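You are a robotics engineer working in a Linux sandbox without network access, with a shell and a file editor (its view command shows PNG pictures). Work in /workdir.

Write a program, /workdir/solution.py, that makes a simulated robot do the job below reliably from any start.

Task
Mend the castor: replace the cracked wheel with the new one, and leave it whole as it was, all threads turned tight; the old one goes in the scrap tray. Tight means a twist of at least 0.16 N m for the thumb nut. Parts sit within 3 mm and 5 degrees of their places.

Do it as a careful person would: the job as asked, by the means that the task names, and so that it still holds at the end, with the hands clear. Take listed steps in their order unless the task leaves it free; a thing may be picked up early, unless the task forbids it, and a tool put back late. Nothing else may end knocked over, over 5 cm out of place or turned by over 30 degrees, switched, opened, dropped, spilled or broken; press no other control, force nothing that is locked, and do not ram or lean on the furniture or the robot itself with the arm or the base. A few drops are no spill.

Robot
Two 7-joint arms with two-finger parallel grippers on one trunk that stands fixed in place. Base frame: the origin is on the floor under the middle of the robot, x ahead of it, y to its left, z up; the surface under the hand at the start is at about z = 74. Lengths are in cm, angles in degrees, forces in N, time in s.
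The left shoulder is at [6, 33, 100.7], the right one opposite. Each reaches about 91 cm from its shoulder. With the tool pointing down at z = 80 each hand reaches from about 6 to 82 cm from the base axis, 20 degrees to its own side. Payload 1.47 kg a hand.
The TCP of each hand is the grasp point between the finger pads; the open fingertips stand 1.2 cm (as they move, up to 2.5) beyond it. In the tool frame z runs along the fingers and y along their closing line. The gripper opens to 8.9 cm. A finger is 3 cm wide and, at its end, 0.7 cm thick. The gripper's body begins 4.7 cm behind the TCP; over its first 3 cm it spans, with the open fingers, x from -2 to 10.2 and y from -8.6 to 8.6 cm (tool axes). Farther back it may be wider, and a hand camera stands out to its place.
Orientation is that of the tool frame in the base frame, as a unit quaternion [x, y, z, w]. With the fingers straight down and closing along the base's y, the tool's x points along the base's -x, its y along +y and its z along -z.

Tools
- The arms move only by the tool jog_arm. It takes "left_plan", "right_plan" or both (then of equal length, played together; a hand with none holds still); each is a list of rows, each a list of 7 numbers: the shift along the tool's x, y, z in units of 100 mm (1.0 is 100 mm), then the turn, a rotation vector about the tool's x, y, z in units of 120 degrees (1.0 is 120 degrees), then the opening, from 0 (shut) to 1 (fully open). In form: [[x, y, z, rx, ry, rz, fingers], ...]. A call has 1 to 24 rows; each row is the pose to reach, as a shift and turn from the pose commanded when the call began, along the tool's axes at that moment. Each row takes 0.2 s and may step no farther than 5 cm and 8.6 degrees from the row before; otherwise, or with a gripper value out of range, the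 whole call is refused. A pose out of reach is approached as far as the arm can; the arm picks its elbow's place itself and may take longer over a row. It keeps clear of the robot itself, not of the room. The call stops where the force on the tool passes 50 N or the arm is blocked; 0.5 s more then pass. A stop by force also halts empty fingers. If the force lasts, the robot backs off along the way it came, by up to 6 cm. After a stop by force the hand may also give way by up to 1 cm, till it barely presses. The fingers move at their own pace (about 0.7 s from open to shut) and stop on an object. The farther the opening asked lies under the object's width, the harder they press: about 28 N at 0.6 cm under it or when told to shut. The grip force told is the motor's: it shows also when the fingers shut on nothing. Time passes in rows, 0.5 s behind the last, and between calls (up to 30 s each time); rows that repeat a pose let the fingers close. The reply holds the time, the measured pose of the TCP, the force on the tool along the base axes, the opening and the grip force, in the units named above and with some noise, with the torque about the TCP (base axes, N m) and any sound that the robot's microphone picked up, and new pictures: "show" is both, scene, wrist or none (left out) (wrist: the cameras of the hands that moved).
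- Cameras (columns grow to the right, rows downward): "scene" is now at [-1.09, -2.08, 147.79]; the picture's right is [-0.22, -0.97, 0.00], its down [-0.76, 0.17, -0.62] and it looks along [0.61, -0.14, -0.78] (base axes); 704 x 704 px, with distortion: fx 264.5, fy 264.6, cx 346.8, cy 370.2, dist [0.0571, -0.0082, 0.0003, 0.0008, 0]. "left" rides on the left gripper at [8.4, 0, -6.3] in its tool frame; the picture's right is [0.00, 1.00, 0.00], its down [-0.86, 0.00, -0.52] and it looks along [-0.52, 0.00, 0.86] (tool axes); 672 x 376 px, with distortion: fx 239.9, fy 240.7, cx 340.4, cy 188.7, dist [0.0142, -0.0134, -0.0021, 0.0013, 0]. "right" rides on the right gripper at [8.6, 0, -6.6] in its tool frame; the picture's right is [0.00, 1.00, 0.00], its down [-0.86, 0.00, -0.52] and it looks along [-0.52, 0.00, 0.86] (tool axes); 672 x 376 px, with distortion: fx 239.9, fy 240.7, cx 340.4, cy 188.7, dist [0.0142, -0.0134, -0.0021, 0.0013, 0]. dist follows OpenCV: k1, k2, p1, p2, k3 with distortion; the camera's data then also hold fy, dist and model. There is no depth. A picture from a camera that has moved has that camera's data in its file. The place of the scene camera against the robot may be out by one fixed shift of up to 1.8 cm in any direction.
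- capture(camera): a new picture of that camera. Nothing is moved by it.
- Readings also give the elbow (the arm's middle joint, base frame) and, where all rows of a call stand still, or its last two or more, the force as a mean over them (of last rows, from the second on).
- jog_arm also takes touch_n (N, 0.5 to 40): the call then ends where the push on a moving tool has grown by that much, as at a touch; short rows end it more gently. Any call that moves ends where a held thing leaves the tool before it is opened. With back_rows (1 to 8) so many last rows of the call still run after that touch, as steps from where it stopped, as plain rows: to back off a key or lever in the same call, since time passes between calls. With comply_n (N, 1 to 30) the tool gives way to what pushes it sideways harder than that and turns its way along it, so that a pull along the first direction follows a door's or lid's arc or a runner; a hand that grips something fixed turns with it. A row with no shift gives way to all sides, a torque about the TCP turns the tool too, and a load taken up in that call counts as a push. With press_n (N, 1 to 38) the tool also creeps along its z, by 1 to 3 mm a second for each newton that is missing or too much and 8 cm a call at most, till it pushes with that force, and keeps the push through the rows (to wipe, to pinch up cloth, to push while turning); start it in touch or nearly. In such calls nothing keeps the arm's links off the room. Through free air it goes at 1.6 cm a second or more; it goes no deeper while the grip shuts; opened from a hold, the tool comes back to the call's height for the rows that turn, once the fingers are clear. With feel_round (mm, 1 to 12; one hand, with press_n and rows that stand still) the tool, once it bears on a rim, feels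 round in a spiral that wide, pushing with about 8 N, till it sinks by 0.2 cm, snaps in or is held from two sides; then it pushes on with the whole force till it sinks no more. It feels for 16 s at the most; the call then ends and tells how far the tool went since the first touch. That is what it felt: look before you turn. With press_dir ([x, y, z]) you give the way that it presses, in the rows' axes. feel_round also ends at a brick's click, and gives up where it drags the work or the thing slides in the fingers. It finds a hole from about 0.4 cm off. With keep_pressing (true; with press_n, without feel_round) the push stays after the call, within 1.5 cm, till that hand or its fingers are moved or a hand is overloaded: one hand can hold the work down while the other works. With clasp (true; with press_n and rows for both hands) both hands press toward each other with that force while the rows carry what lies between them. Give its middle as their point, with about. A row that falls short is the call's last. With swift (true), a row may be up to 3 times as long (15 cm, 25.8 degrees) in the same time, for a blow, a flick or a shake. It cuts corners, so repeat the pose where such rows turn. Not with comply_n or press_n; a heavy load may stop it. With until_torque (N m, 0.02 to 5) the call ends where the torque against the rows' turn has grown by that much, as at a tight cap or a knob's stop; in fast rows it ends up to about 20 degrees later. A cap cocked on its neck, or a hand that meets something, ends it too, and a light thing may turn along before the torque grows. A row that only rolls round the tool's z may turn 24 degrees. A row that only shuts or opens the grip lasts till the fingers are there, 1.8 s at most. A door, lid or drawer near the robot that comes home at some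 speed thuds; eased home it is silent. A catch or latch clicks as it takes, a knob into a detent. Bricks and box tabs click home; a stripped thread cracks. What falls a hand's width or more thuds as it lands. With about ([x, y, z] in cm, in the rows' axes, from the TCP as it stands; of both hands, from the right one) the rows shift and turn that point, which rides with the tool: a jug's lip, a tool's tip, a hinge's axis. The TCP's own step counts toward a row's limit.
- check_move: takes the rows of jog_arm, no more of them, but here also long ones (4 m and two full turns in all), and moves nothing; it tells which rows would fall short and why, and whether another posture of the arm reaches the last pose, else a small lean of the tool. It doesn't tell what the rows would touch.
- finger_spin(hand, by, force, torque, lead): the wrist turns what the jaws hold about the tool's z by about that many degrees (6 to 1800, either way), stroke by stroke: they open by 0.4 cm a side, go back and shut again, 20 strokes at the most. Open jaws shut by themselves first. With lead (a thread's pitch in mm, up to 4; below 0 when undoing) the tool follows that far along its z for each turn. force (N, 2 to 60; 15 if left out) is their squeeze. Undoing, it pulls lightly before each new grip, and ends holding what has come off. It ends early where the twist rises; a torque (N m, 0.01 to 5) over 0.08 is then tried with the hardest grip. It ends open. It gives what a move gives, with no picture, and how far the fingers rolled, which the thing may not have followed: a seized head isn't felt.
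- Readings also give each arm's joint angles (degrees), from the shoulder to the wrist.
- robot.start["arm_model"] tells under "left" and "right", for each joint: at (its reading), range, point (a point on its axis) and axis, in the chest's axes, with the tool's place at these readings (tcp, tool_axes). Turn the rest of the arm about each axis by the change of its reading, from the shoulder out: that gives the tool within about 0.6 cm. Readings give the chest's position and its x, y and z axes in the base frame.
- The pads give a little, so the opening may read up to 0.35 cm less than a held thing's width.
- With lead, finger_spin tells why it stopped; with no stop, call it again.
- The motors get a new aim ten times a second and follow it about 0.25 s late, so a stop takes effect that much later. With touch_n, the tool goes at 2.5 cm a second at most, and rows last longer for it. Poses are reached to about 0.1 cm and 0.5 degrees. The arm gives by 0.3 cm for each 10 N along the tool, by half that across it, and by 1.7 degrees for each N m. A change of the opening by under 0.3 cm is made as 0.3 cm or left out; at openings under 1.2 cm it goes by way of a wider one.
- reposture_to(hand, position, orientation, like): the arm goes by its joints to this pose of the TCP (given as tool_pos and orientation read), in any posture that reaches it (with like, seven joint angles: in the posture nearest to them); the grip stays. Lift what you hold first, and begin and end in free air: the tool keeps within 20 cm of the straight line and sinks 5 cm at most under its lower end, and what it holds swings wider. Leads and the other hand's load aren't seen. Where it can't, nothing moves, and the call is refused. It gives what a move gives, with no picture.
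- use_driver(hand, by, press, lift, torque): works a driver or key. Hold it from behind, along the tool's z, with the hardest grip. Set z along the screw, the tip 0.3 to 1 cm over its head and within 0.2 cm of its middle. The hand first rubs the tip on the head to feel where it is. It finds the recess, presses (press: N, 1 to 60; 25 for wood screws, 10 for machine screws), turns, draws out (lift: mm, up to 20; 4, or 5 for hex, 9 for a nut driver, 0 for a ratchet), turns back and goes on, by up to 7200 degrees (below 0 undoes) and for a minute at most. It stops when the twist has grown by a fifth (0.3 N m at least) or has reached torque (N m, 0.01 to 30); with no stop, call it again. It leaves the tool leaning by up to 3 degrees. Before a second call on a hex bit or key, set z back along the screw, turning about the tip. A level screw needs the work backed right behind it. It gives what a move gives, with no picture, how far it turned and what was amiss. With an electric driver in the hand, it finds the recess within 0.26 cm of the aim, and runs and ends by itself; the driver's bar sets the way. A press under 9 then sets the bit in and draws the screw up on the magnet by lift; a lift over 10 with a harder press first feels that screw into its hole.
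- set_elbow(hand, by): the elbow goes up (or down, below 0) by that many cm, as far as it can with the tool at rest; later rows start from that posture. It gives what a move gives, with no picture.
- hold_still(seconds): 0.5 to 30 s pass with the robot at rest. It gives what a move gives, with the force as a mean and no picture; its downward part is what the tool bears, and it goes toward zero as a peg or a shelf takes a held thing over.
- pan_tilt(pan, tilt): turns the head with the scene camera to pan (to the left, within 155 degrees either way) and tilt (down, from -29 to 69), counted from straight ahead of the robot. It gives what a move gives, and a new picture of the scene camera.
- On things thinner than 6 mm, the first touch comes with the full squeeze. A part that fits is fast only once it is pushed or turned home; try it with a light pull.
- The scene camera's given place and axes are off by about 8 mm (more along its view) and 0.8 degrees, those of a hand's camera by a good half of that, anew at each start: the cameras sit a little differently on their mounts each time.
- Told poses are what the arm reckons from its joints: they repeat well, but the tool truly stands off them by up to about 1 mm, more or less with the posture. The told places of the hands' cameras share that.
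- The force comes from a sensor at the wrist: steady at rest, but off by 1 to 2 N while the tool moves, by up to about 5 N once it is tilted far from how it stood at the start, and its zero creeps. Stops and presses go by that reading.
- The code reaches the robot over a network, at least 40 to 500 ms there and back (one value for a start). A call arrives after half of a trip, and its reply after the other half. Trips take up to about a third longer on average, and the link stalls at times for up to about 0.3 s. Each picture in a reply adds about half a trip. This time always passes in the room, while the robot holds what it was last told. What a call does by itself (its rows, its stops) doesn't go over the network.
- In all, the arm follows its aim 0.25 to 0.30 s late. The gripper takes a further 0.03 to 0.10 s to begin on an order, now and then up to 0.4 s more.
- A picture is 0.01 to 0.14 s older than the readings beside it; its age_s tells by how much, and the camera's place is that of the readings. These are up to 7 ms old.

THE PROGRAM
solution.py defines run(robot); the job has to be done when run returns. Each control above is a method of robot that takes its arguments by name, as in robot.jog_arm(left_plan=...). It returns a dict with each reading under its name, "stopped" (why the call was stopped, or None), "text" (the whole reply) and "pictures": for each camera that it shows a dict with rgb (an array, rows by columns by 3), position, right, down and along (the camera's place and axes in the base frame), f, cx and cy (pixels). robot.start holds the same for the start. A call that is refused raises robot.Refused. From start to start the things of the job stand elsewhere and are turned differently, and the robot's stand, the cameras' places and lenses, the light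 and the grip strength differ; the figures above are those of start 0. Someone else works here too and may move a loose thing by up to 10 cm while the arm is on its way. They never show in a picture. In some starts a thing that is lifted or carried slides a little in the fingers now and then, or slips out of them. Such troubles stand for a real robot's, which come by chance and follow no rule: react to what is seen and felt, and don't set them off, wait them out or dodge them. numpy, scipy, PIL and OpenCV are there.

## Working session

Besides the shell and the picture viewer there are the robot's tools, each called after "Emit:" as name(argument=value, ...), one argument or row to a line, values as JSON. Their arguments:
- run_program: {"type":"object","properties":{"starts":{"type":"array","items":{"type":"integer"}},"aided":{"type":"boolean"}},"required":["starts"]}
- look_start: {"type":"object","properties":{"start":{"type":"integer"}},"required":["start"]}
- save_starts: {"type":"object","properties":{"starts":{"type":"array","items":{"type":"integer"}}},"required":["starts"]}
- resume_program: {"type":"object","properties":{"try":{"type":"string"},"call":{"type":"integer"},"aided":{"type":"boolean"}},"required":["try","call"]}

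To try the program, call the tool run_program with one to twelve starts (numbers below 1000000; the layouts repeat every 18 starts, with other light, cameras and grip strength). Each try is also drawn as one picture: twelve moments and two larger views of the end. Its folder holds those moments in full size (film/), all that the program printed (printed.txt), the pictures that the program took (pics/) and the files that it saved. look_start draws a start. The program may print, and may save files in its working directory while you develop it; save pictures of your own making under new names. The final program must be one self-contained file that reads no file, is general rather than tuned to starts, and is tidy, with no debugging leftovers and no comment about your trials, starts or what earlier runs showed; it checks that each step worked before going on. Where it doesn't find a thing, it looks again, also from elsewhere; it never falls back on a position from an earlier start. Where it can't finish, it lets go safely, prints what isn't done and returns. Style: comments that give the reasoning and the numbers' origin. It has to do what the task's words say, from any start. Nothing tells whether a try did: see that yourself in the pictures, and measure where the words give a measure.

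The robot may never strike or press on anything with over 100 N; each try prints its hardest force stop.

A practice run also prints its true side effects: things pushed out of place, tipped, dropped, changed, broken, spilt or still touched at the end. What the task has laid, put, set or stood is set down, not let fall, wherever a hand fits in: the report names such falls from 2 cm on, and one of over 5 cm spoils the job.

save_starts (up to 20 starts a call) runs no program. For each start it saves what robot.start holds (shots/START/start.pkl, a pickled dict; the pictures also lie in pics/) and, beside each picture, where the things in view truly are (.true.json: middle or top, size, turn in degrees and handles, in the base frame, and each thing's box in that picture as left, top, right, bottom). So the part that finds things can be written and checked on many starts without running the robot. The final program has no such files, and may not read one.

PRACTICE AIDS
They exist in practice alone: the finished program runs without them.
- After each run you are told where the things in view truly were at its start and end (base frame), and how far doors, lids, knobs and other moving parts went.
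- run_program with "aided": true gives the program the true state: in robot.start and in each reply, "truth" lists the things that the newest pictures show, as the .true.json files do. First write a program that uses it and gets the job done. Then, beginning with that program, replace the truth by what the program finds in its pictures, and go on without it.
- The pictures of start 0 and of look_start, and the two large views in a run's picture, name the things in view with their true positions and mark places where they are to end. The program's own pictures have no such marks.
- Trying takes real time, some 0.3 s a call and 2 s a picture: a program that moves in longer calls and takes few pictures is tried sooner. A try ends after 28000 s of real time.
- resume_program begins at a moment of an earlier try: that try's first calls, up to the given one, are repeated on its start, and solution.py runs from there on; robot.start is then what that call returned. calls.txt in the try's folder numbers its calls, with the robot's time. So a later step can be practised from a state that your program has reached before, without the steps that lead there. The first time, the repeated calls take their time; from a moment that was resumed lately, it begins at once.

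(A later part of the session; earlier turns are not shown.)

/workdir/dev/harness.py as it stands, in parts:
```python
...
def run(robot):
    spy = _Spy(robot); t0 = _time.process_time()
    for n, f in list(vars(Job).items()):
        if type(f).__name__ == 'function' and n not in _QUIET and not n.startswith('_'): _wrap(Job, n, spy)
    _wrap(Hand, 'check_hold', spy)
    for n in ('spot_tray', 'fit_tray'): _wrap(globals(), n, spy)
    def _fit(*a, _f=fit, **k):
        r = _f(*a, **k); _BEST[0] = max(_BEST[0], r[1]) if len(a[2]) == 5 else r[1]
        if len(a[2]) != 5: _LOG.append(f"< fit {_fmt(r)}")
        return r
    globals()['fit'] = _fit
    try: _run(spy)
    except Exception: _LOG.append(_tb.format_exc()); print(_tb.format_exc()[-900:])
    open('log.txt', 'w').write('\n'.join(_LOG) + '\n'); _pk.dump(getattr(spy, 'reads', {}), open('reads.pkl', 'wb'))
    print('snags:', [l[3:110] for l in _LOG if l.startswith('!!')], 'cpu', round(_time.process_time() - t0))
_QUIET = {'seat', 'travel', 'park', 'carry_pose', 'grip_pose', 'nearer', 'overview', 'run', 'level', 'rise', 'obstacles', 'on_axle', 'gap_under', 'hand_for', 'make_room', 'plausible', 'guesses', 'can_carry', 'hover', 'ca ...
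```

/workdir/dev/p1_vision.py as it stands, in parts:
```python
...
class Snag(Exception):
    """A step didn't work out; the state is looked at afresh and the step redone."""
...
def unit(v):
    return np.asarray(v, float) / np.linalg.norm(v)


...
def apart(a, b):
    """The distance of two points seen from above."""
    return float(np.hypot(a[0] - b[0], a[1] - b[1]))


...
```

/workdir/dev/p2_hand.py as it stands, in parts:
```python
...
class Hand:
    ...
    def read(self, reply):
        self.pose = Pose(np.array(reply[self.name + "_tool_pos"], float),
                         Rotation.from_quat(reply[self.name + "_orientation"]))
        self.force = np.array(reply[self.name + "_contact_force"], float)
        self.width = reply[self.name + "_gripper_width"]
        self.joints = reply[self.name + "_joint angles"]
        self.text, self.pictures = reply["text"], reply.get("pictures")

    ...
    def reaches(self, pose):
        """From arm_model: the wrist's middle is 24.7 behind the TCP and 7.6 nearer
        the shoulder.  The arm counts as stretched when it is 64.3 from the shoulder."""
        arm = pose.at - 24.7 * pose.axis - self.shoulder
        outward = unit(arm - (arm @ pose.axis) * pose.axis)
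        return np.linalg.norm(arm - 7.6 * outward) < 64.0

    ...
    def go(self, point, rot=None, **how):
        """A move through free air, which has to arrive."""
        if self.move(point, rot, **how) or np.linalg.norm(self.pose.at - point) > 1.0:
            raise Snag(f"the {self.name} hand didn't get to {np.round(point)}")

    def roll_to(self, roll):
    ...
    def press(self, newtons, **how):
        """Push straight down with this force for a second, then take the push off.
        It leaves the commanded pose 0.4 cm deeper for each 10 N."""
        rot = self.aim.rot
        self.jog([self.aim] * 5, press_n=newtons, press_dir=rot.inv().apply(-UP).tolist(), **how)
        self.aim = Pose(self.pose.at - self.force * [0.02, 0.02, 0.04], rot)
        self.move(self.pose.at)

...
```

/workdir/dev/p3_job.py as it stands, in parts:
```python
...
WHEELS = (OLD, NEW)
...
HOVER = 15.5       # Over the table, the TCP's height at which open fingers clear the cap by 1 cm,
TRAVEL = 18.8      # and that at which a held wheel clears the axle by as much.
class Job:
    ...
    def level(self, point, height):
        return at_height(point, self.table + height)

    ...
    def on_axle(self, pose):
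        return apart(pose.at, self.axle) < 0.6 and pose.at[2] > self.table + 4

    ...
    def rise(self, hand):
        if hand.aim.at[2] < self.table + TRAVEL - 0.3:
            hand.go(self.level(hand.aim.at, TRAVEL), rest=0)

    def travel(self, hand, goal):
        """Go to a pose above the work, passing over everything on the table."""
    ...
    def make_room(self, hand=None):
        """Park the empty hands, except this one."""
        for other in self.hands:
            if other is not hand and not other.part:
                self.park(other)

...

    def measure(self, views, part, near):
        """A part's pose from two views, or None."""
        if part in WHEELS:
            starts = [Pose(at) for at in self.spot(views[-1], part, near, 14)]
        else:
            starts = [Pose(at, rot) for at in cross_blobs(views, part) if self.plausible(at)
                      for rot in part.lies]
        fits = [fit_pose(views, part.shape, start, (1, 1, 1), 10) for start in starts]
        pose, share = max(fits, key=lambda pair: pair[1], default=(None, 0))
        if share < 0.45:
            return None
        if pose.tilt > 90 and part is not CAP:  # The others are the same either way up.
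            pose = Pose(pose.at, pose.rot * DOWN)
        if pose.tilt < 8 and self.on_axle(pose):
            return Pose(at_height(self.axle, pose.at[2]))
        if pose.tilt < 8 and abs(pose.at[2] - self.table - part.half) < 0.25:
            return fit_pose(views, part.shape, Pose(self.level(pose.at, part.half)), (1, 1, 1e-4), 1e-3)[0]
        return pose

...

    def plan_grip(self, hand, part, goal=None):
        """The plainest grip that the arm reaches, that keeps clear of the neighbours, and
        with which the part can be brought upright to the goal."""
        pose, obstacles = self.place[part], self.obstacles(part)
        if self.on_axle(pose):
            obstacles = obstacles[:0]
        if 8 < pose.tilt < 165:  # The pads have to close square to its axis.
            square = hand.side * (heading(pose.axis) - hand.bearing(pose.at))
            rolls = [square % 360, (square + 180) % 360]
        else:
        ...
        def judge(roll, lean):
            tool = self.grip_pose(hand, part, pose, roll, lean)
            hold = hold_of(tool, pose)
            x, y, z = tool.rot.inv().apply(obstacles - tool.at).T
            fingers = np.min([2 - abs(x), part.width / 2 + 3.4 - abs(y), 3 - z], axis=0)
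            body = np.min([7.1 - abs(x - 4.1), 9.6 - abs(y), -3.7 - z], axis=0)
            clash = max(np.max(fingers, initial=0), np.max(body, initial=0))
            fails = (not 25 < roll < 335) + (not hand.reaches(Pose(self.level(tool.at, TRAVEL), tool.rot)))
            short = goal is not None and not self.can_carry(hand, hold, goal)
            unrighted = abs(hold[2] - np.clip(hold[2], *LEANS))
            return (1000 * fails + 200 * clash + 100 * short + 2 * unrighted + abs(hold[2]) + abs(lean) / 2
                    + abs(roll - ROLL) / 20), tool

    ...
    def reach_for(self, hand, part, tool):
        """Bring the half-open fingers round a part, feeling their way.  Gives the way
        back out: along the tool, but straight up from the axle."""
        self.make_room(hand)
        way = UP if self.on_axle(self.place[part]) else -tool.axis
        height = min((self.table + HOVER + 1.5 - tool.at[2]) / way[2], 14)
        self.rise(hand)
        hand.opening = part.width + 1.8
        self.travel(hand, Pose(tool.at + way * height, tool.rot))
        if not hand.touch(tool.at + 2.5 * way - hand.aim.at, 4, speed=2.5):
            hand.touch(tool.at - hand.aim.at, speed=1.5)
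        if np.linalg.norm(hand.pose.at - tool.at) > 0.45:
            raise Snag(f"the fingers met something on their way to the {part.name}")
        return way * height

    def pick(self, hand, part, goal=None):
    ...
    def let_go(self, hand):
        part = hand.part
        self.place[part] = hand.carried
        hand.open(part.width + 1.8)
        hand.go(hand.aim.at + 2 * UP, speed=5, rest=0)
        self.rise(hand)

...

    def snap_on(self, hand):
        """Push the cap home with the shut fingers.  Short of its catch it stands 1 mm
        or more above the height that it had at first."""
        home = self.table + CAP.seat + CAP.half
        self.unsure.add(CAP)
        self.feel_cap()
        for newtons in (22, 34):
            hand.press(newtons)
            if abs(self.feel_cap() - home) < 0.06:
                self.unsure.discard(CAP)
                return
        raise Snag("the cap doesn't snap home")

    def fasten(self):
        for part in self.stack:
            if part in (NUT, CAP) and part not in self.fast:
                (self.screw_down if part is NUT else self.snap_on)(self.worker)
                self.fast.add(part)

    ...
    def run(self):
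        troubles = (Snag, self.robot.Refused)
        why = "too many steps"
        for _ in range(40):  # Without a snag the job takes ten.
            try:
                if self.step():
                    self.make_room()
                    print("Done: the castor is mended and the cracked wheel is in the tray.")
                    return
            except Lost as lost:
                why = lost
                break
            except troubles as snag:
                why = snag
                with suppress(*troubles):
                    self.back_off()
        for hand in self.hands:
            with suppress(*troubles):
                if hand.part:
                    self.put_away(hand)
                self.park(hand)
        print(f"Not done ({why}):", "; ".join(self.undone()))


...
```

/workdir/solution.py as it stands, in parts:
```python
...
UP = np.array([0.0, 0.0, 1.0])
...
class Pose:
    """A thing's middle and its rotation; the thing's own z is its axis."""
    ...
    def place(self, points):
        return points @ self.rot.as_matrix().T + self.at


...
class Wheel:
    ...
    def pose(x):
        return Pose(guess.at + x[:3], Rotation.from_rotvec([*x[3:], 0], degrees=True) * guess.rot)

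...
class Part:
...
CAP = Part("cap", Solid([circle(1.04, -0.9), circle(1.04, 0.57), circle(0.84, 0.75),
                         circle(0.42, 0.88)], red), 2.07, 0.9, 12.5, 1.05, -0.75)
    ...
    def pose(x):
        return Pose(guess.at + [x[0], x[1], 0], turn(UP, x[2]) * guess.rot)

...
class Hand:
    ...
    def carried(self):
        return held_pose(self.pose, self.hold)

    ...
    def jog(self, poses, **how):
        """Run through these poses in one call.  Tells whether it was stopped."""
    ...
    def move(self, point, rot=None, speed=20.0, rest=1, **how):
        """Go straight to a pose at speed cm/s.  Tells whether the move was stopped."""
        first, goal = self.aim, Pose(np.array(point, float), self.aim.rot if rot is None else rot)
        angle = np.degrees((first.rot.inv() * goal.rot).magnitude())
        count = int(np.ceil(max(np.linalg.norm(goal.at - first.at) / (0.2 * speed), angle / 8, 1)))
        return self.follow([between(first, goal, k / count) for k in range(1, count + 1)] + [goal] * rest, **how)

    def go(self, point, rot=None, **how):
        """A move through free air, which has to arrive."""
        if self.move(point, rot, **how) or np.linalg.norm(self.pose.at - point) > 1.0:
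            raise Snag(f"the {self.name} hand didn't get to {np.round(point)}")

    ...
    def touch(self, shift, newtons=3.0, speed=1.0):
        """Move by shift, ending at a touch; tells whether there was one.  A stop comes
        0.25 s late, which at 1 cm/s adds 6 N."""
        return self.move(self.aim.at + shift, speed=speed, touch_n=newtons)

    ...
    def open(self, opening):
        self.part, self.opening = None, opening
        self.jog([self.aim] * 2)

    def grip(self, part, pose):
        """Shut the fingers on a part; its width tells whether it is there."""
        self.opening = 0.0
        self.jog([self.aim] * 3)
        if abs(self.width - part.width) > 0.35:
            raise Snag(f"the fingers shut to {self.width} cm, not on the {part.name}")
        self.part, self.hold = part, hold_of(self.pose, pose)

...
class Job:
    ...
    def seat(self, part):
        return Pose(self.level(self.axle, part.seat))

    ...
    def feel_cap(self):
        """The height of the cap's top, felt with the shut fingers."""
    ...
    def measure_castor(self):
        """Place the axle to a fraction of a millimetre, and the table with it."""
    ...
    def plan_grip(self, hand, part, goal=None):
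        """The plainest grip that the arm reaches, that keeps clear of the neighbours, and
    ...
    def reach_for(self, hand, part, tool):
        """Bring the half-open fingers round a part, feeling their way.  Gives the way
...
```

```bash
cd /workdir; sed -n 1072,1084p runs/015_start1/log.txt | cut -c1-330; sed -n 26,38p runs/015_start0/log.txt | cut -c1-330; ls runs; ls runs/015_start1; cat runs/015_start1/printed.txt | cut -c1-300 | tail -5
```

```text
HOLD 469 cap ok=True  hold [0.03, 1.77, -0.0] est Pose([66.08, 9.96, 91.05],tilt 0.2) err [0.08, 0.06, -0.05] true tilt 0
  470 1274.7 jog_arm l  p[66.04, 10.06, 89.88] F[0.1, -0.4, 0.2] w2.07 g28.2 J[9, 39, 17, 75, -12, 68, -84] 
  471 1275.6 jog_arm l {'show': 'wrist'} p[66.04, 10.05, 89.88] F[0.1, -0.3, 0.1] w2.07 g27.9 J[9, 39, 17, 75, -12, 68, -84] 
      T new wheel [66.0, 10.0, 80.7] 0; brass col [66.0, 10.0, 83.1] 0; thumb nut [66.0, 10.0, 84.4] 0; axle cap [66.0, 10.0, 88.2] 0; cracked w [65.9, -26.2, 76.3] 0
< fit ([0.02, 1.77, -2.35], 0.71)
HOLD 471 cap ok=True  hold [0.02, 1.77, -0.0] est Pose([66.04, 10.02, 88.11],tilt 0.3) err [0.04, 0.02, -0.09] true tilt 0
  472 1276.9 jog_arm l  p[66.04, 10.04, 89.63] F[0.1, -0.4, -0.1] w2.07 g28.4 J[9, 39, 17, 75, -12, 68, -84] 
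  473 1279.3 jog_arm l {'touch_n': 3.0} p[66.06, 9.99, 88.69] F[0.2, -0.1, -0.1] w2.07 g27.7 J[9, 40, 17, 76, -12, 66, -84] 
  474 1280.3 jog_arm l {'show': 'wrist'} p[66.06, 9.99, 88.72] F[0.1, -0.6, -0.1] w2.07 g28.0 J[9, 40, 17, 76, -12, 66, -84] 
      T new wheel [66.0, 10.0, 80.7] 0; brass col [66.0, 10.0, 83.1] 0; thumb nut [66.0, 10.0, 84.4] 0; axle cap [66.0, 9.9, 87.0] 0; cracked w [65.9, -26.2, 76.3] 0
< fit ([0.01, 1.77, -1.52], 0.70)
HOLD 474 cap ok=True  hold [0.01, 1.77, -0.0] est Pose([66.05, 9.97, 86.95],tilt 0.2) err [0.05, 0.07, -0.05] true tilt 0
  475 1282.2 jog_arm l {'press_n': 8} p[66.09, 9.99, 88.31] F[-1.6, 1.0, 7.7] w2.07 g28.2 J[9, 40, 17, 76, -12, 66, -84] 
< fit ([0.08, -3.82, -9.87, 0.21, 0.54, -0.11, 0.63, 0.21, -0.0], 0.72)
< calibrate = [0.63, 0.21, -0.0]
CAL right [0.08, -3.82, -9.87, 0.21, 0.54, -0.11] table 74.00 axle [66.03, -5.04, 80.7]
> feel_cap()
  14 30.5 jog_arm r  p[65.99, -5.11, 91.41] F[-0.1, 0.0, 0.0] w8.88 g0.1 J[13, 44, 20, 65, -14, 74, -83] 
  15 32.5 jog_arm r  p[65.98, -5.12, 91.41] F[-0.2, 0.0, 0.1] w0.0 g20.2 J[13, 44, 20, 65, -14, 74, -83] 
  16 35.3 jog_arm r {'touch_n': 3.0} p[66.05, -5.07, 90.11] F[-0.1, 0.0, 0.2] w0.0 g20.1 J[13, 44, 20, 66, -14, 72, -83] 
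  17 36.6 jog_arm r {'touch_n': 3.0} p[66.04, -5.05, 89.85] F[-0.2, -0.3, 0.4] w0.0 g20.0 J[13, 44, 20, 66, -14, 72, -83] ["stopped in row 4 (right hand): the force on the tool changed by as much as was asked; the commanded pose now lies on the row's line, as far along as the tool got"]
< feel_cap = 87.35
> calibrate(right, (_, _, _, _), (1, 1, 0.00))
< fit ([0.07, -3.85, -9.83, 0.22, 0.58, -0.16, -0.0, 0.0, -0.0], 0.72)
< calibrate = [-0.0, 0.0, -0.0]
CAL right [0.07, -3.85, -9.83, 0.22, 0.58, -0.16] table 73.95 axle [66.03, -5.04, 80.7]
002_start0
003_start0
004_start0
005_start0
006_start0
007_start0
008_start0
009_start0
009_start11
009_start16
009_start2
010_start1
010_start3
011_start1
011_start3
012_start1
012_start3
013_start1
013_start3
014_start3
015_start0
015_start1
calls.txt
film
film.png
log.txt
pics
printed.txt
reads.pkl
solution.py
Not done (the left hand didn't get to [66. 10. 91.]): the cap isn't fitted
snags: ["273 t=856.1 SNAG in reach_for: the left hand didn't get to [59. 33. 83.]", "288 t=884.7 SNAG in reach_for: the left hand didn't get to [62. 30. 93.]", "303 t=913.3 SNAG in reach_for: the left hand didn't get to [62. 30. 93.]", '322 t=952.2 SNAG in reach_for: the fingers met something on the
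```

```bash
cd /workdir; cat dev/build.sh; cat > dev/x_snap.py <<'EOF'

def _exp(self):
    self.measure_castor()
    hand = self.worker
    home = self.table + CAP.seat + CAP.half
    def heard(): return [l for l in hand.text.split('\n') if 'heard' in l]
    for f in (3, 6, 7.5, 9, 14):
        self.place[CAP] = self.seat(CAP)
        self.reach_for(hand, CAP, self.plan_grip(hand, CAP))
        hand.grip(CAP, self.place[CAP])
        out = []
        for n in (3, 5, 7, 9, 12, 16, 22):
            st = hand.touch(1.2 * UP, n, speed=0.4)
            out.append((n, st, round(hand.pose.at[2], 2), heard()))
            if not st: break
        print('pull', out)
        hand.go(hand.aim.at, rest=2)
        st = hand.touch(-2.0 * UP, 2, speed=0.4)
        print('f', f, 'touch', st, round(hand.carried.at[2], 2), heard())
        hand.jog([hand.aim] * 5, press_n=f); print('  press', hand.force, round(hand.carried.at[2], 2), heard())
        hand.aim = Pose(hand.pose.at - hand.force * [0.02, 0.02, 0.075], hand.aim.rot); hand.move(hand.pose.at); print('  relax', hand.force, heard())
        hand.open(3.9); print('  open', heard())
        hand.move(hand.aim.at + 3.5 * UP); hand.move(hand.aim.at)
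        print('  feel', round(self.feel_cap() - home, 2), heard())
        if f in (6, 9):
            hand.touch(-3 * UP, 22, speed=0.6); print('  push', heard(), hand.force)
            print('  feel', round(self.feel_cap() - home, 2), heard())
Job.run = _exp
EOF
sh dev/build.sh dev dev/x_snap.py; tail -40 solution.py | head -5
```

```text
cd /workdir
cat dev/p1_vision.py dev/p2_hand.py dev/p3_job.py > dev/final.py
if [ "$1" = final ]; then cp dev/final.py solution.py; else cat dev/final.py dev/harness.py $2 > solution.py; fi
python3 -m py_compile solution.py && echo built $(wc -l < dev/final.py)
built 1196
    _wrap(Hand, 'check_hold', spy)
    for n in ('spot_tray', 'fit_tray'): _wrap(globals(), n, spy)
    def _fit(*a, _f=fit, **k):
        r = _f(*a, **k); _BEST[0] = max(_BEST[0], r[1]) if len(a[2]) == 5 else r[1]
        if len(a[2]) != 5: _LOG.append(f"< fit {_fmt(r)}")
```

Emit:
run_program(
  starts=[1,0],
  aided=true,
)

```text
start 1: the program ran to its end; ended at 127 s after 62 calls; force stops 0; side effects: sw cap is still touched; picture: runs/016_start1/film.png
truly, at the start (base frame, cm): new wheel middle [67.7, 34.4, 75.9], turned -79.0 degrees; brass collar middle [66.0, 10.0, 83.1], turned -90.0 degrees; thumb nut middle [66.0, 10.0, 84.4], turned -90.0 degrees; axle cap middle [66.0, 10.0, 86.5], turned -90.0 degrees; cracked wheel middle [66.0, 10.0, 80.7], turned -90.0 degrees; scrap tray top [65.9, -26.3, 74.4], turned -100.0 degrees
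truly, at the end (base frame, cm): new wheel middle [67.7, 34.4, 75.9], turned -79.0 degrees; brass collar middle [66.0, 10.0, 83.1], turned -90.0 degrees; thumb nut middle [66.0, 10.0, 84.4], turned -90.0 degrees; axle cap middle [66.0, 10.0, 86.6], turned -89.0 degrees; cracked wheel middle [66.0, 10.0, 80.7], turned -90.0 degrees; scrap tray top [65.9, -26.3, 74.4], turned -100.0 degrees; leaflet middle [89.7, -0.4, 87.3], turned -89.0 degrees; scrap tray middle [65.9, -26.3, 75.5], turned -100.0 degrees
pull [(3, True, np.float64(88.26), []), (5, True, np.float64(88.27), []), (7, True, np.float64(88.37), ['heard: pop']), (9, False, np.float64(89.49), [])]
f 3 touch True 86.63 []
  press [-1.3  0.4  3.2] 86.62 []
  relax [-0.3  0.4  0.9] []
  open ['heard: snap']
  feel 0.1 []
pull [(3, True, np.float64(88.21), []), (5, True, np.float64(88.21), []), (7, True, np.float64(88.22), []), (9, True, np.float64(88.22), []), (12, True, np.float64(88.24), []), (16, True, np.float64(88.25), []), (22, False, np.float64(88.25), [])]
Traceback (most recent call last):
  File "solution.py", line 1266, in run
    try: _run(spy)
         ~~~~^^^^^
  File "solution.py", line 1196, in run
    Job(robot).run()
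    ~~~~~~~~~~~~~~^^
  File "solution.py", line 1287, in _exp
    hand.go(hand.aim.at, rest=2)
    ~~~~~~~^^^^^^^^^^^^^^^^^^^^^
  File "solution.py", line 518, in go
    raise Snag(f"the {self.name} hand didn't get to {np.round(point)}")
<run_path>.Snag: the left hand didn't get to [66. 10. 89.]

snags: [] cpu 4

start 0: the program ran to its end; ended at 184 s after 92 calls; force stops 0; side effects: sw cap is still touched; picture: runs/016_start0/film.png
truly, at the start (base frame, cm): new wheel middle [47.6, 14.4, 75.9], turned -88.0 degrees; brass collar middle [66.0, -5.0, 83.1], turned -90.0 degrees; thumb nut middle [66.0, -5.0, 84.4], turned -90.0 degrees; axle cap middle [66.0, -5.0, 86.5], turned -90.0 degrees; cracked wheel middle [66.0, -5.0, 80.7], turned -90.0 degrees; scrap tray top [65.8, -37.2, 74.4], turned -71.0 degrees
truly, at the end (base frame, cm): new wheel middle [47.6, 14.4, 75.9], turned -88.0 degrees; brass collar middle [66.0, -5.0, 83.1], turned -90.0 degrees; thumb nut middle [66.0, -5.0, 84.4], turned -90.0 degrees; axle cap middle [66.0, -5.0, 86.5], turned -88.0 degrees; cracked wheel middle [66.0, -5.0, 80.7], turned -90.0 degrees; scrap tray top [65.8, -37.2, 74.4], turned -71.0 degrees; leaflet middle [93.9, -5.9, 87.3], turned -86.0 degrees; scrap tray middle [65.8, -37.2, 75.5], turned -71.0 degrees
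pull [(3, True, np.float64(88.17), []), (5, True, np.float64(88.18), []), (7, True, np.float64(88.31), ['heard: pop']), (9, False, np.float64(89.41), [])]
f 3 touch True 86.59 []
  press [-0.7 -0.5  3. ] 86.58 []
  relax [-0.2  0.   0.6] []
  open ['heard: snap']
  feel 0.14 []
pull [(3, True, np.float64(88.21), []), (5, True, np.float64(88.22), []), (7, True, np.float64(88.22), []), (9, True, np.float64(88.23), []), (12, True, np.float64(88.23), []), (16, True, np.float64(88.26), []), (22, False, np.float64(89.52), ['heard: pop'])]
f 6 touch True 86.5 []
  press [-1.8 -1.4  5.8] 86.49 []
  relax [ 0.1 -0.4  0.7] []
  open []
  feel 0.13 []
  push [] [-15.5  -8.5  37.7]
  feel 0.03 []
pull [(3, True, np.float64(88.15), []), (5, True, np.float64(88.15), []), (7, True, np.float64(88.16), []), (9, True, np.float64(88.16), []), (12, True, np.float64(88.17), []), (16, True, np.float64(88.18), []), (22, False, np.float64(88.2), [])]
Traceback (most recent call last):
  File "solution.py", line 1266, in run
    try: _run(spy)
         ~~~~^^^^^
  File "solution.py", line 1196, in run
    Job(robot).run()
    ~~~~~~~~~~~~~~^^
  File "solution.py", line 1287, in _exp
    hand.go(hand.aim.at, rest=2)
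    ~~~~~~~^^^^^^^^^^^^^^^^^^^^^
  File "solution.py", line 518, in go
    raise Snag(f"the {self.name} hand didn't get to {np.round(point)}")
<run_path>.Snag: the right hand didn't get to [66. -5. 89.]

snags: [] cpu 4
```

```bash
cd /workdir; n=$(grep -n "^> plan_grip" runs/016_start0/log.txt | head -1 | cut -d: -f1); sed -n "$n,\$p" runs/016_start0/log.txt | grep -v '^[<>]' | sed 's/J\[[^]]*\]//; s/(right hand).*got//' | cut -c1-170 | head -75
```

```text
  27 57.9 jog_arm l  p[64.25, -3.92, 92.53] F[-0.1, 0.1, -1.1] w8.88 g0.1  
  28 61.7 jog_arm l  p[53.84, 50.0, 105.87] F[0.2, -0.1, -0.3] w8.88 g0.0  
  29 65.7 jog_arm r  p[66.17, -5.2, 92.69] F[0.1, 0.0, -0.3] w3.93 g0.1  
  30 67.5 jog_arm r  p[66.07, -5.07, 90.84] F[0.0, 0.0, 0.1] w3.93 g0.1  
  31 68.5 jog_arm r {'touch_n': 4} p[66.08, -5.07, 90.63] F[-0.1, -0.2, 0.4] w3.93 g0.1  
  32 71.1 jog_arm r {'touch_n': 3.0} p[65.98, -5.05, 88.16] F[0.0, -0.1, 0.0] w3.93 g0.1  
  33 72.7 jog_arm r  p[66.01, -5.05, 88.17] F[0.4, 0.0, 0.2] w2.07 g28.0  
  34 74.1 jog_arm r {'touch_n': 3} p[66.01, -5.04, 88.17] F[-0.4, -0.4, 0.3] w2.07 g27.6  ["stopped in row 4 "]
  35 75.8 jog_arm r {'touch_n': 5} p[66.01, -5.04, 88.18] F[-1.0, -0.5, 0.3] w2.07 g28.0  ["stopped in row 6 "]
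  36 77.8 jog_arm r {'touch_n': 7} p[66.07, -5.03, 88.31] F[-0.8, -0.4, 1.2] w2.07 g28.4  ['heard: pop', "stopped in row 7 "]
  37 81.8 jog_arm r {'touch_n': 9} p[66.03, -5.07, 89.41] F[0.0, -0.4, -0.1] w2.07 g27.9  
  38 83.0 jog_arm r  p[66.02, -5.08, 89.39] F[0.0, -0.3, 0.1] w2.07 g28.3  
  39 86.2 jog_arm r {'touch_n': 2} p[66.01, -5.04, 88.39] F[0.1, -0.3, 0.0] w2.07 g27.9  
  40 87.7 jog_arm r {'touch_n': 2} p[66.02, -5.04, 88.31] F[0.1, -0.2, 0.7] w2.07 g28.4  ["stopped in row 5 "]
  41 89.3 jog_arm r {'press_n': 3} p[66.04, -5.02, 88.3] F[-0.7, -0.5, 3.0] w2.07 g28.5  
  42 90.3 jog_arm r  p[66.02, -5.09, 88.31] F[-0.2, 0.0, 0.6] w2.07 g27.9  
  43 91.5 jog_arm r  p[66.02, -5.09, 88.31] F[-0.2, 0.1, 0.0] w3.93 g0.1  ['heard: snap']
  44 92.7 jog_arm r  p[65.98, -5.08, 91.84] F[0.0, -0.4, 0.0] w3.93 g0.1  
  45 93.7 jog_arm r  p[65.98, -5.09, 91.79] F[-0.1, -0.3, 0.0] w3.93 g0.1  
  46 94.7 jog_arm r  p[66.09, -5.08, 91.34] F[0.0, 0.0, 0.3] w3.93 g0.0  
  47 96.1 jog_arm r  p[66.09, -5.07, 91.34] F[-0.1, 0.0, 0.4] w0.0 g20.1  
  48 98.9 jog_arm r {'touch_n': 3.0} p[66.09, -5.06, 89.99] F[0.0, 0.0, 0.2] w0.0 g20.4  
  49 100.4 jog_arm r {'touch_n': 3.0} p[66.08, -5.07, 89.99] F[0.2, 0.1, 0.7] w0.0 g21.6  ["stopped in row 4 "]
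  50 102.2 jog_arm r  p[66.02, -5.07, 92.64] F[0.0, -0.2, 0.0] w0.0 g20.3  
  51 104.0 jog_arm r  p[66.01, -5.11, 90.96] F[0.1, 0.1, 0.2] w3.87 g0.1  
  52 105.0 jog_arm r {'touch_n': 4} p[66.05, -5.13, 90.77] F[-0.1, -0.1, 0.1] w3.87 g0.0  
  53 107.5 jog_arm r {'touch_n': 3.0} p[65.99, -5.03, 88.18] F[0.1, 0.0, 0.2] w3.87 g0.1  
  54 109.2 jog_arm r  p[66.02, -5.06, 88.21] F[1.0, -0.8, 0.6] w2.07 g27.8  
  55 110.6 jog_arm r {'touch_n': 3} p[66.02, -5.06, 88.21] F[0.1, -0.4, 0.0] w2.07 g27.8  ["stopped in row 4 "]
  56 112.2 jog_arm r {'touch_n': 5} p[66.02, -5.06, 88.22] F[-0.5, -0.5, 0.1] w2.07 g28.0  ["stopped in row 5 "]
  57 114.1 jog_arm r {'touch_n': 7} p[66.02, -5.06, 88.22] F[-0.5, -0.5, 0.0] w2.07 g28.1  ["stopped in row 7 "]
  58 116.3 jog_arm r {'touch_n': 9} p[66.02, -5.06, 88.23] F[-1.1, -0.5, 0.1] w2.07 g27.5  ["stopped in row 8 "]
  59 119.0 jog_arm r {'touch_n': 12} p[66.02, -5.06, 88.23] F[-1.9, -0.8, -0.1] w2.07 g28.2  ["stopped in row 10 "]
  60 122.5 jog_arm r {'touch_n': 16} p[66.03, -5.09, 88.26] F[-2.3, -1.0, 0.0] w2.07 g27.3  ["stopped in row 15 "]
  61 126.5 jog_arm r {'touch_n': 22} p[66.08, -4.99, 89.52] F[0.0, -0.1, -0.1] w2.07 g27.7  ['heard: pop']
  62 127.7 jog_arm r  p[66.07, -5.03, 89.48] F[0.1, -0.2, 0.0] w2.07 g27.8  
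  63 130.9 jog_arm r {'touch_n': 2} p[66.0, -5.02, 88.44] F[0.0, -0.2, 0.1] w2.07 g28.2  
  64 132.5 jog_arm r {'touch_n': 2} p[66.02, -5.02, 88.26] F[0.0, -0.4, 1.2] w2.07 g27.8  ["stopped in row 6 "]
  65 134.1 jog_arm r {'press_n': 6} p[66.06, -5.01, 88.25] F[-1.8, -1.4, 5.8] w2.07 g27.5  
  66 135.1 jog_arm r  p[66.04, -5.07, 88.27] F[0.1, -0.4, 0.7] w2.07 g27.8  
  67 136.3 jog_arm r  p[66.03, -5.07, 88.27] F[-0.2, -0.1, 0.1] w3.93 g0.0  
  68 137.5 jog_arm r  p[65.98, -5.06, 91.79] F[0.0, -0.2, 0.1] w3.93 g0.1  
  69 138.5 jog_arm r  p[65.98, -5.07, 91.75] F[0.0, 0.0, 0.2] w3.93 g0.1  
  70 139.5 jog_arm r  p[66.03, -5.11, 91.4] F[-0.1, -0.1, 0.1] w3.93 g0.0  
  71 140.9 jog_arm r  p[66.02, -5.11, 91.39] F[-0.2, -0.2, 0.1] w0.0 g20.2  
  72 143.7 jog_arm r {'touch_n': 3.0} p[66.01, -5.08, 90.02] F[0.0, -0.2, 0.1] w0.0 g20.6  
  73 145.2 jog_arm r {'touch_n': 3.0} p[66.04, -5.05, 89.98] F[-0.2, -0.3, 0.6] w0.0 g20.3  ["stopped in row 4 "]
  74 148.4 jog_arm r {'touch_n': 22} p[66.05, -5.01, 89.84] F[-7.5, -3.3, 18.5] w0.0 g22.2  ['heard: snap']
  75 151.6 jog_arm r {'touch_n': 22} p[66.07, -4.98, 89.82] F[-15.5, -8.5, 37.7] w0.0 g22.0  
  76 152.8 jog_arm r  p[65.99, -5.1, 91.37] F[0.1, -0.3, 0.4] w0.0 g20.3  
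  77 153.8 jog_arm r  p[65.98, -5.11, 91.32] F[-0.1, -0.2, 0.0] w0.0 g20.6  
  78 156.6 jog_arm r {'touch_n': 3.0} p[66.04, -5.06, 90.02] F[-0.1, -0.2, 0.0] w0.0 g20.4  
  79 157.9 jog_arm r {'touch_n': 3.0} p[66.02, -5.03, 89.88] F[-0.2, -0.4, 0.7] w0.0 g20.3  ["stopped in row 4 "]
  80 158.9 jog_arm r  p[66.0, -5.08, 92.75] F[0.2, -0.1, 0.3] w0.0 g20.3  
  81 159.9 jog_arm r  p[66.06, -5.02, 90.92] F[0.0, -0.3, 0.0] w3.87 g0.0  
  82 160.9 jog_arm r {'touch_n': 4} p[66.02, -5.11, 90.68] F[0.0, -0.3, 0.1] w3.87 g0.0  
  83 163.6 jog_arm r {'touch_n': 3.0} p[66.03, -5.07, 88.13] F[0.0, -0.5, 0.2] w3.87 g0.1  
  84 165.2 jog_arm r  p[66.02, -5.06, 88.15] F[-0.6, -0.5, 0.6] w2.07 g27.9  
  85 166.5 jog_arm r {'touch_n': 3} p[66.02, -5.06, 88.15] F[-0.4, -0.4, 0.1] w2.07 g27.8  ["stopped in row 4 "]
  86 168.1 jog_arm r {'touch_n': 5} p[66.02, -5.06, 88.15] F[-0.8, -0.6, 0.1] w2.07 g27.4  ["stopped in row 5 "]
  87 170.1 jog_arm r {'touch_n': 7} p[66.02, -5.06, 88.16] F[-1.2, -0.7, 0.2] w2.07 g27.8  ["stopped in row 7 "]
  88 172.3 jog_arm r {'touch_n': 9} p[66.02, -5.06, 88.16] F[-0.8, -0.6, 0.2] w2.07 g28.0  ["stopped in row 8 "]
  89 175.0 jog_arm r {'touch_n': 12} p[66.02, -5.06, 88.17] F[-0.7, -0.3, 0.1] w2.07 g28.2  ["stopped in row 11 "]
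  90 178.5 jog_arm r {'touch_n': 16} p[66.02, -5.07, 88.18] F[-0.8, -0.5, 0.3] w2.07 g27.8  ["stopped in row 15 "]
  91 182.5 jog_arm r {'touch_n': 22} p[66.02, -5.07, 88.2] F[7.5, 4.0, -17.5] w2.07 g28.1  
  92 183.7 jog_arm r  p[66.02, -5.07, 88.21] F[7.5, 3.8, -17.4] w2.07 g28.2  
Traceback (most recent call last):
  File "solution.py", line 1266, in run
    try: _run(spy)
         ~~~~^^^^^
  File "solution.py", line 1196, in run
    Job(robot).run()
    ~~~~~~~~~~~~~~^^
  File "solution.py", line 1287, in _exp
    hand.go(hand.aim.at, rest=2)
```

```bash
cd /workdir; python3 - <<'EOF'
import re
def sub(path, old, new):
    s = open(path).read(); assert s.count(old) == 1, (path, old[:50], s.count(old)); open(path, 'w').write(s.replace(old, new))
H='dev/p2_hand.py'; J='dev/p3_job.py'; V='dev/p1_vision.py'
sub(H, '''        """A move through free air, which has to arrive."""
        if self.move(point, rot, **how) or np.linalg.norm(self.pose.at - point) > 1.0:
            raise Snag(f"the {self.name} hand didn't get to {np.round(point)}")
''', '''        """A move through free air, which has to arrive.  Falling short puts the aim right,
        so that is worth a second try."""
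        for _ in range(2):
            if self.move(point, rot, **how):
                break
            if np.linalg.norm(self.pose.at - point) < 0.6:
                return
        raise Snag(f"the {self.name} hand didn't get to {np.round(point)}")
''')
sub(H, '''        It leaves the commanded pose 0.4 cm deeper for each 10 N."""
        rot = self.aim.rot
        self.jog([self.aim] * 5, press_n=newtons, press_dir=rot.inv().apply(-UP).tolist(), **how)
        self.aim = Pose(self.pose.at - self.force * [0.02, 0.02, 0.04], rot)
''', '''        Out at the castor the arm gives by 0.75 cm for each 10 N."""
        rot = self.aim.rot
        self.jog([self.aim] * 5, press_n=newtons, press_dir=rot.inv().apply(-UP).tolist(), **how)
        self.aim = Pose(self.pose.at - 0.075 * self.force[2] * UP, rot)
''')
sub(J, '''    def measure(self, views, part, near):
''', '''    def likelihood(self, part, pose):
        """A small part's outline is much the same either way up, at a height 5 mm apart.
        It can't be inside the table, and most likely stands on it or on the axle."""
        if part in WHEELS:
            return 0.0
        gap = pose.place(part.shape.corners)[:, 2].min() - self.table
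        stands = abs(gap) < 0.2 or (self.on_axle(pose) and pose.tilt < 8)
        return 0.1 * stands + 0.03 * (pose.tilt < 8) - (gap < -0.3)

    def measure(self, views, part, near):
''')
sub(J, '''        pose, share = max(fits, key=lambda pair: pair[1], default=(None, 0))
''', '''        pose, share = max(fits, key=lambda pair: pair[1] + self.likelihood(part, pair[0]), default=(None, 0))
''')
sub(J, '''            fails = (not 25 < roll < 335) + (not hand.reaches(Pose(self.level(tool.at, TRAVEL), tool.rot)))
''', '''            before = tool.at + self.way_out(part, tool)
            fails = (not 25 < roll < 335) + sum(not hand.reaches(Pose(at, tool.rot))
                                                for at in (tool.at, before, self.level(before, TRAVEL)))
''')
sub(J, '''    def plan_grip(self, hand, part, goal=None):
''', '''    def way_out(self, part, tool):
        """From a grip back into free air: along the tool, but straight up from the axle."""
        way = UP if self.on_axle(self.place[part]) else -tool.axis
        return way * min((self.table + HOVER + 1.5 - tool.at[2]) / way[2], 14)

    def plan_grip(self, hand, part, goal=None):
''')
sub(J, '''        """Bring the half-open fingers round a part, feeling their way.  Gives the way
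        back out: along the tool, but straight up from the axle."""
        self.make_room(hand)
        way = UP if self.on_axle(self.place[part]) else -tool.axis
        height = min((self.table + HOVER + 1.5 - tool.at[2]) / way[2], 14)
        self.rise(hand)
        hand.opening = part.width + 1.8
        self.travel(hand, Pose(tool.at + way * height, tool.rot))
        if not hand.touch(tool.at + 2.5 * way - hand.aim.at, 4, speed=2.5):
''', '''        """Bring the half-open fingers round a part, feeling their way.  Gives the way back."""
        self.make_room(hand)
        way = self.way_out(part, tool)
        self.rise(hand)
        hand.opening = part.width + 1.8
        self.travel(hand, Pose(tool.at + way, tool.rot))
        if not hand.touch(tool.at + 2.5 * unit(way) - hand.aim.at, 4, speed=2.5):
''')
sub(J, "        return way * height\n", "        return way\n")
s = open(J).read()
a = s.index('    def snap_on(self, hand):'); b = s.index('    def fasten(self):')
s = s[:a] + '''    def snap_on(self, hand):
        """Push the cap home with the shut fingers, then try it with a light pull."""
        self.unsure.add(CAP)
        for newtons in (22, 34):
            self.feel_cap()
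            hand.press(newtons)
            self.reach_for(hand, CAP, self.plan_grip(hand, CAP))
            hand.grip(CAP, self.place[CAP])
            holds = hand.touch(0.6 * UP, speed=0.4)
            if not holds:
                hand.touch(-1.0 * UP, speed=0.6)
            self.let_go(hand)
            if holds:
                self.unsure.discard(CAP)
                return
        raise Snag("the cap doesn't snap home")

''' + s[b:]
open(J, 'w').write(s)
sub(J, "        for _ in range(40):  # Without", "        for _ in range(32):  # Without")
sub('dev/harness.py', "[l[3:110] for l in _LOG if l.startswith('!!')], 'cpu'", "len([l for l in _LOG if l.startswith('!!')]), [l[3:100] for l in _LOG if l.startswith('!!')][:4], 'cpu'")
sub('dev/harness.py', "_QUIET = {'seat',", "_QUIET = {'seat', 'likelihood', 'way_out',")
EOF
sh dev/build.sh
```

```text
built 1219
```

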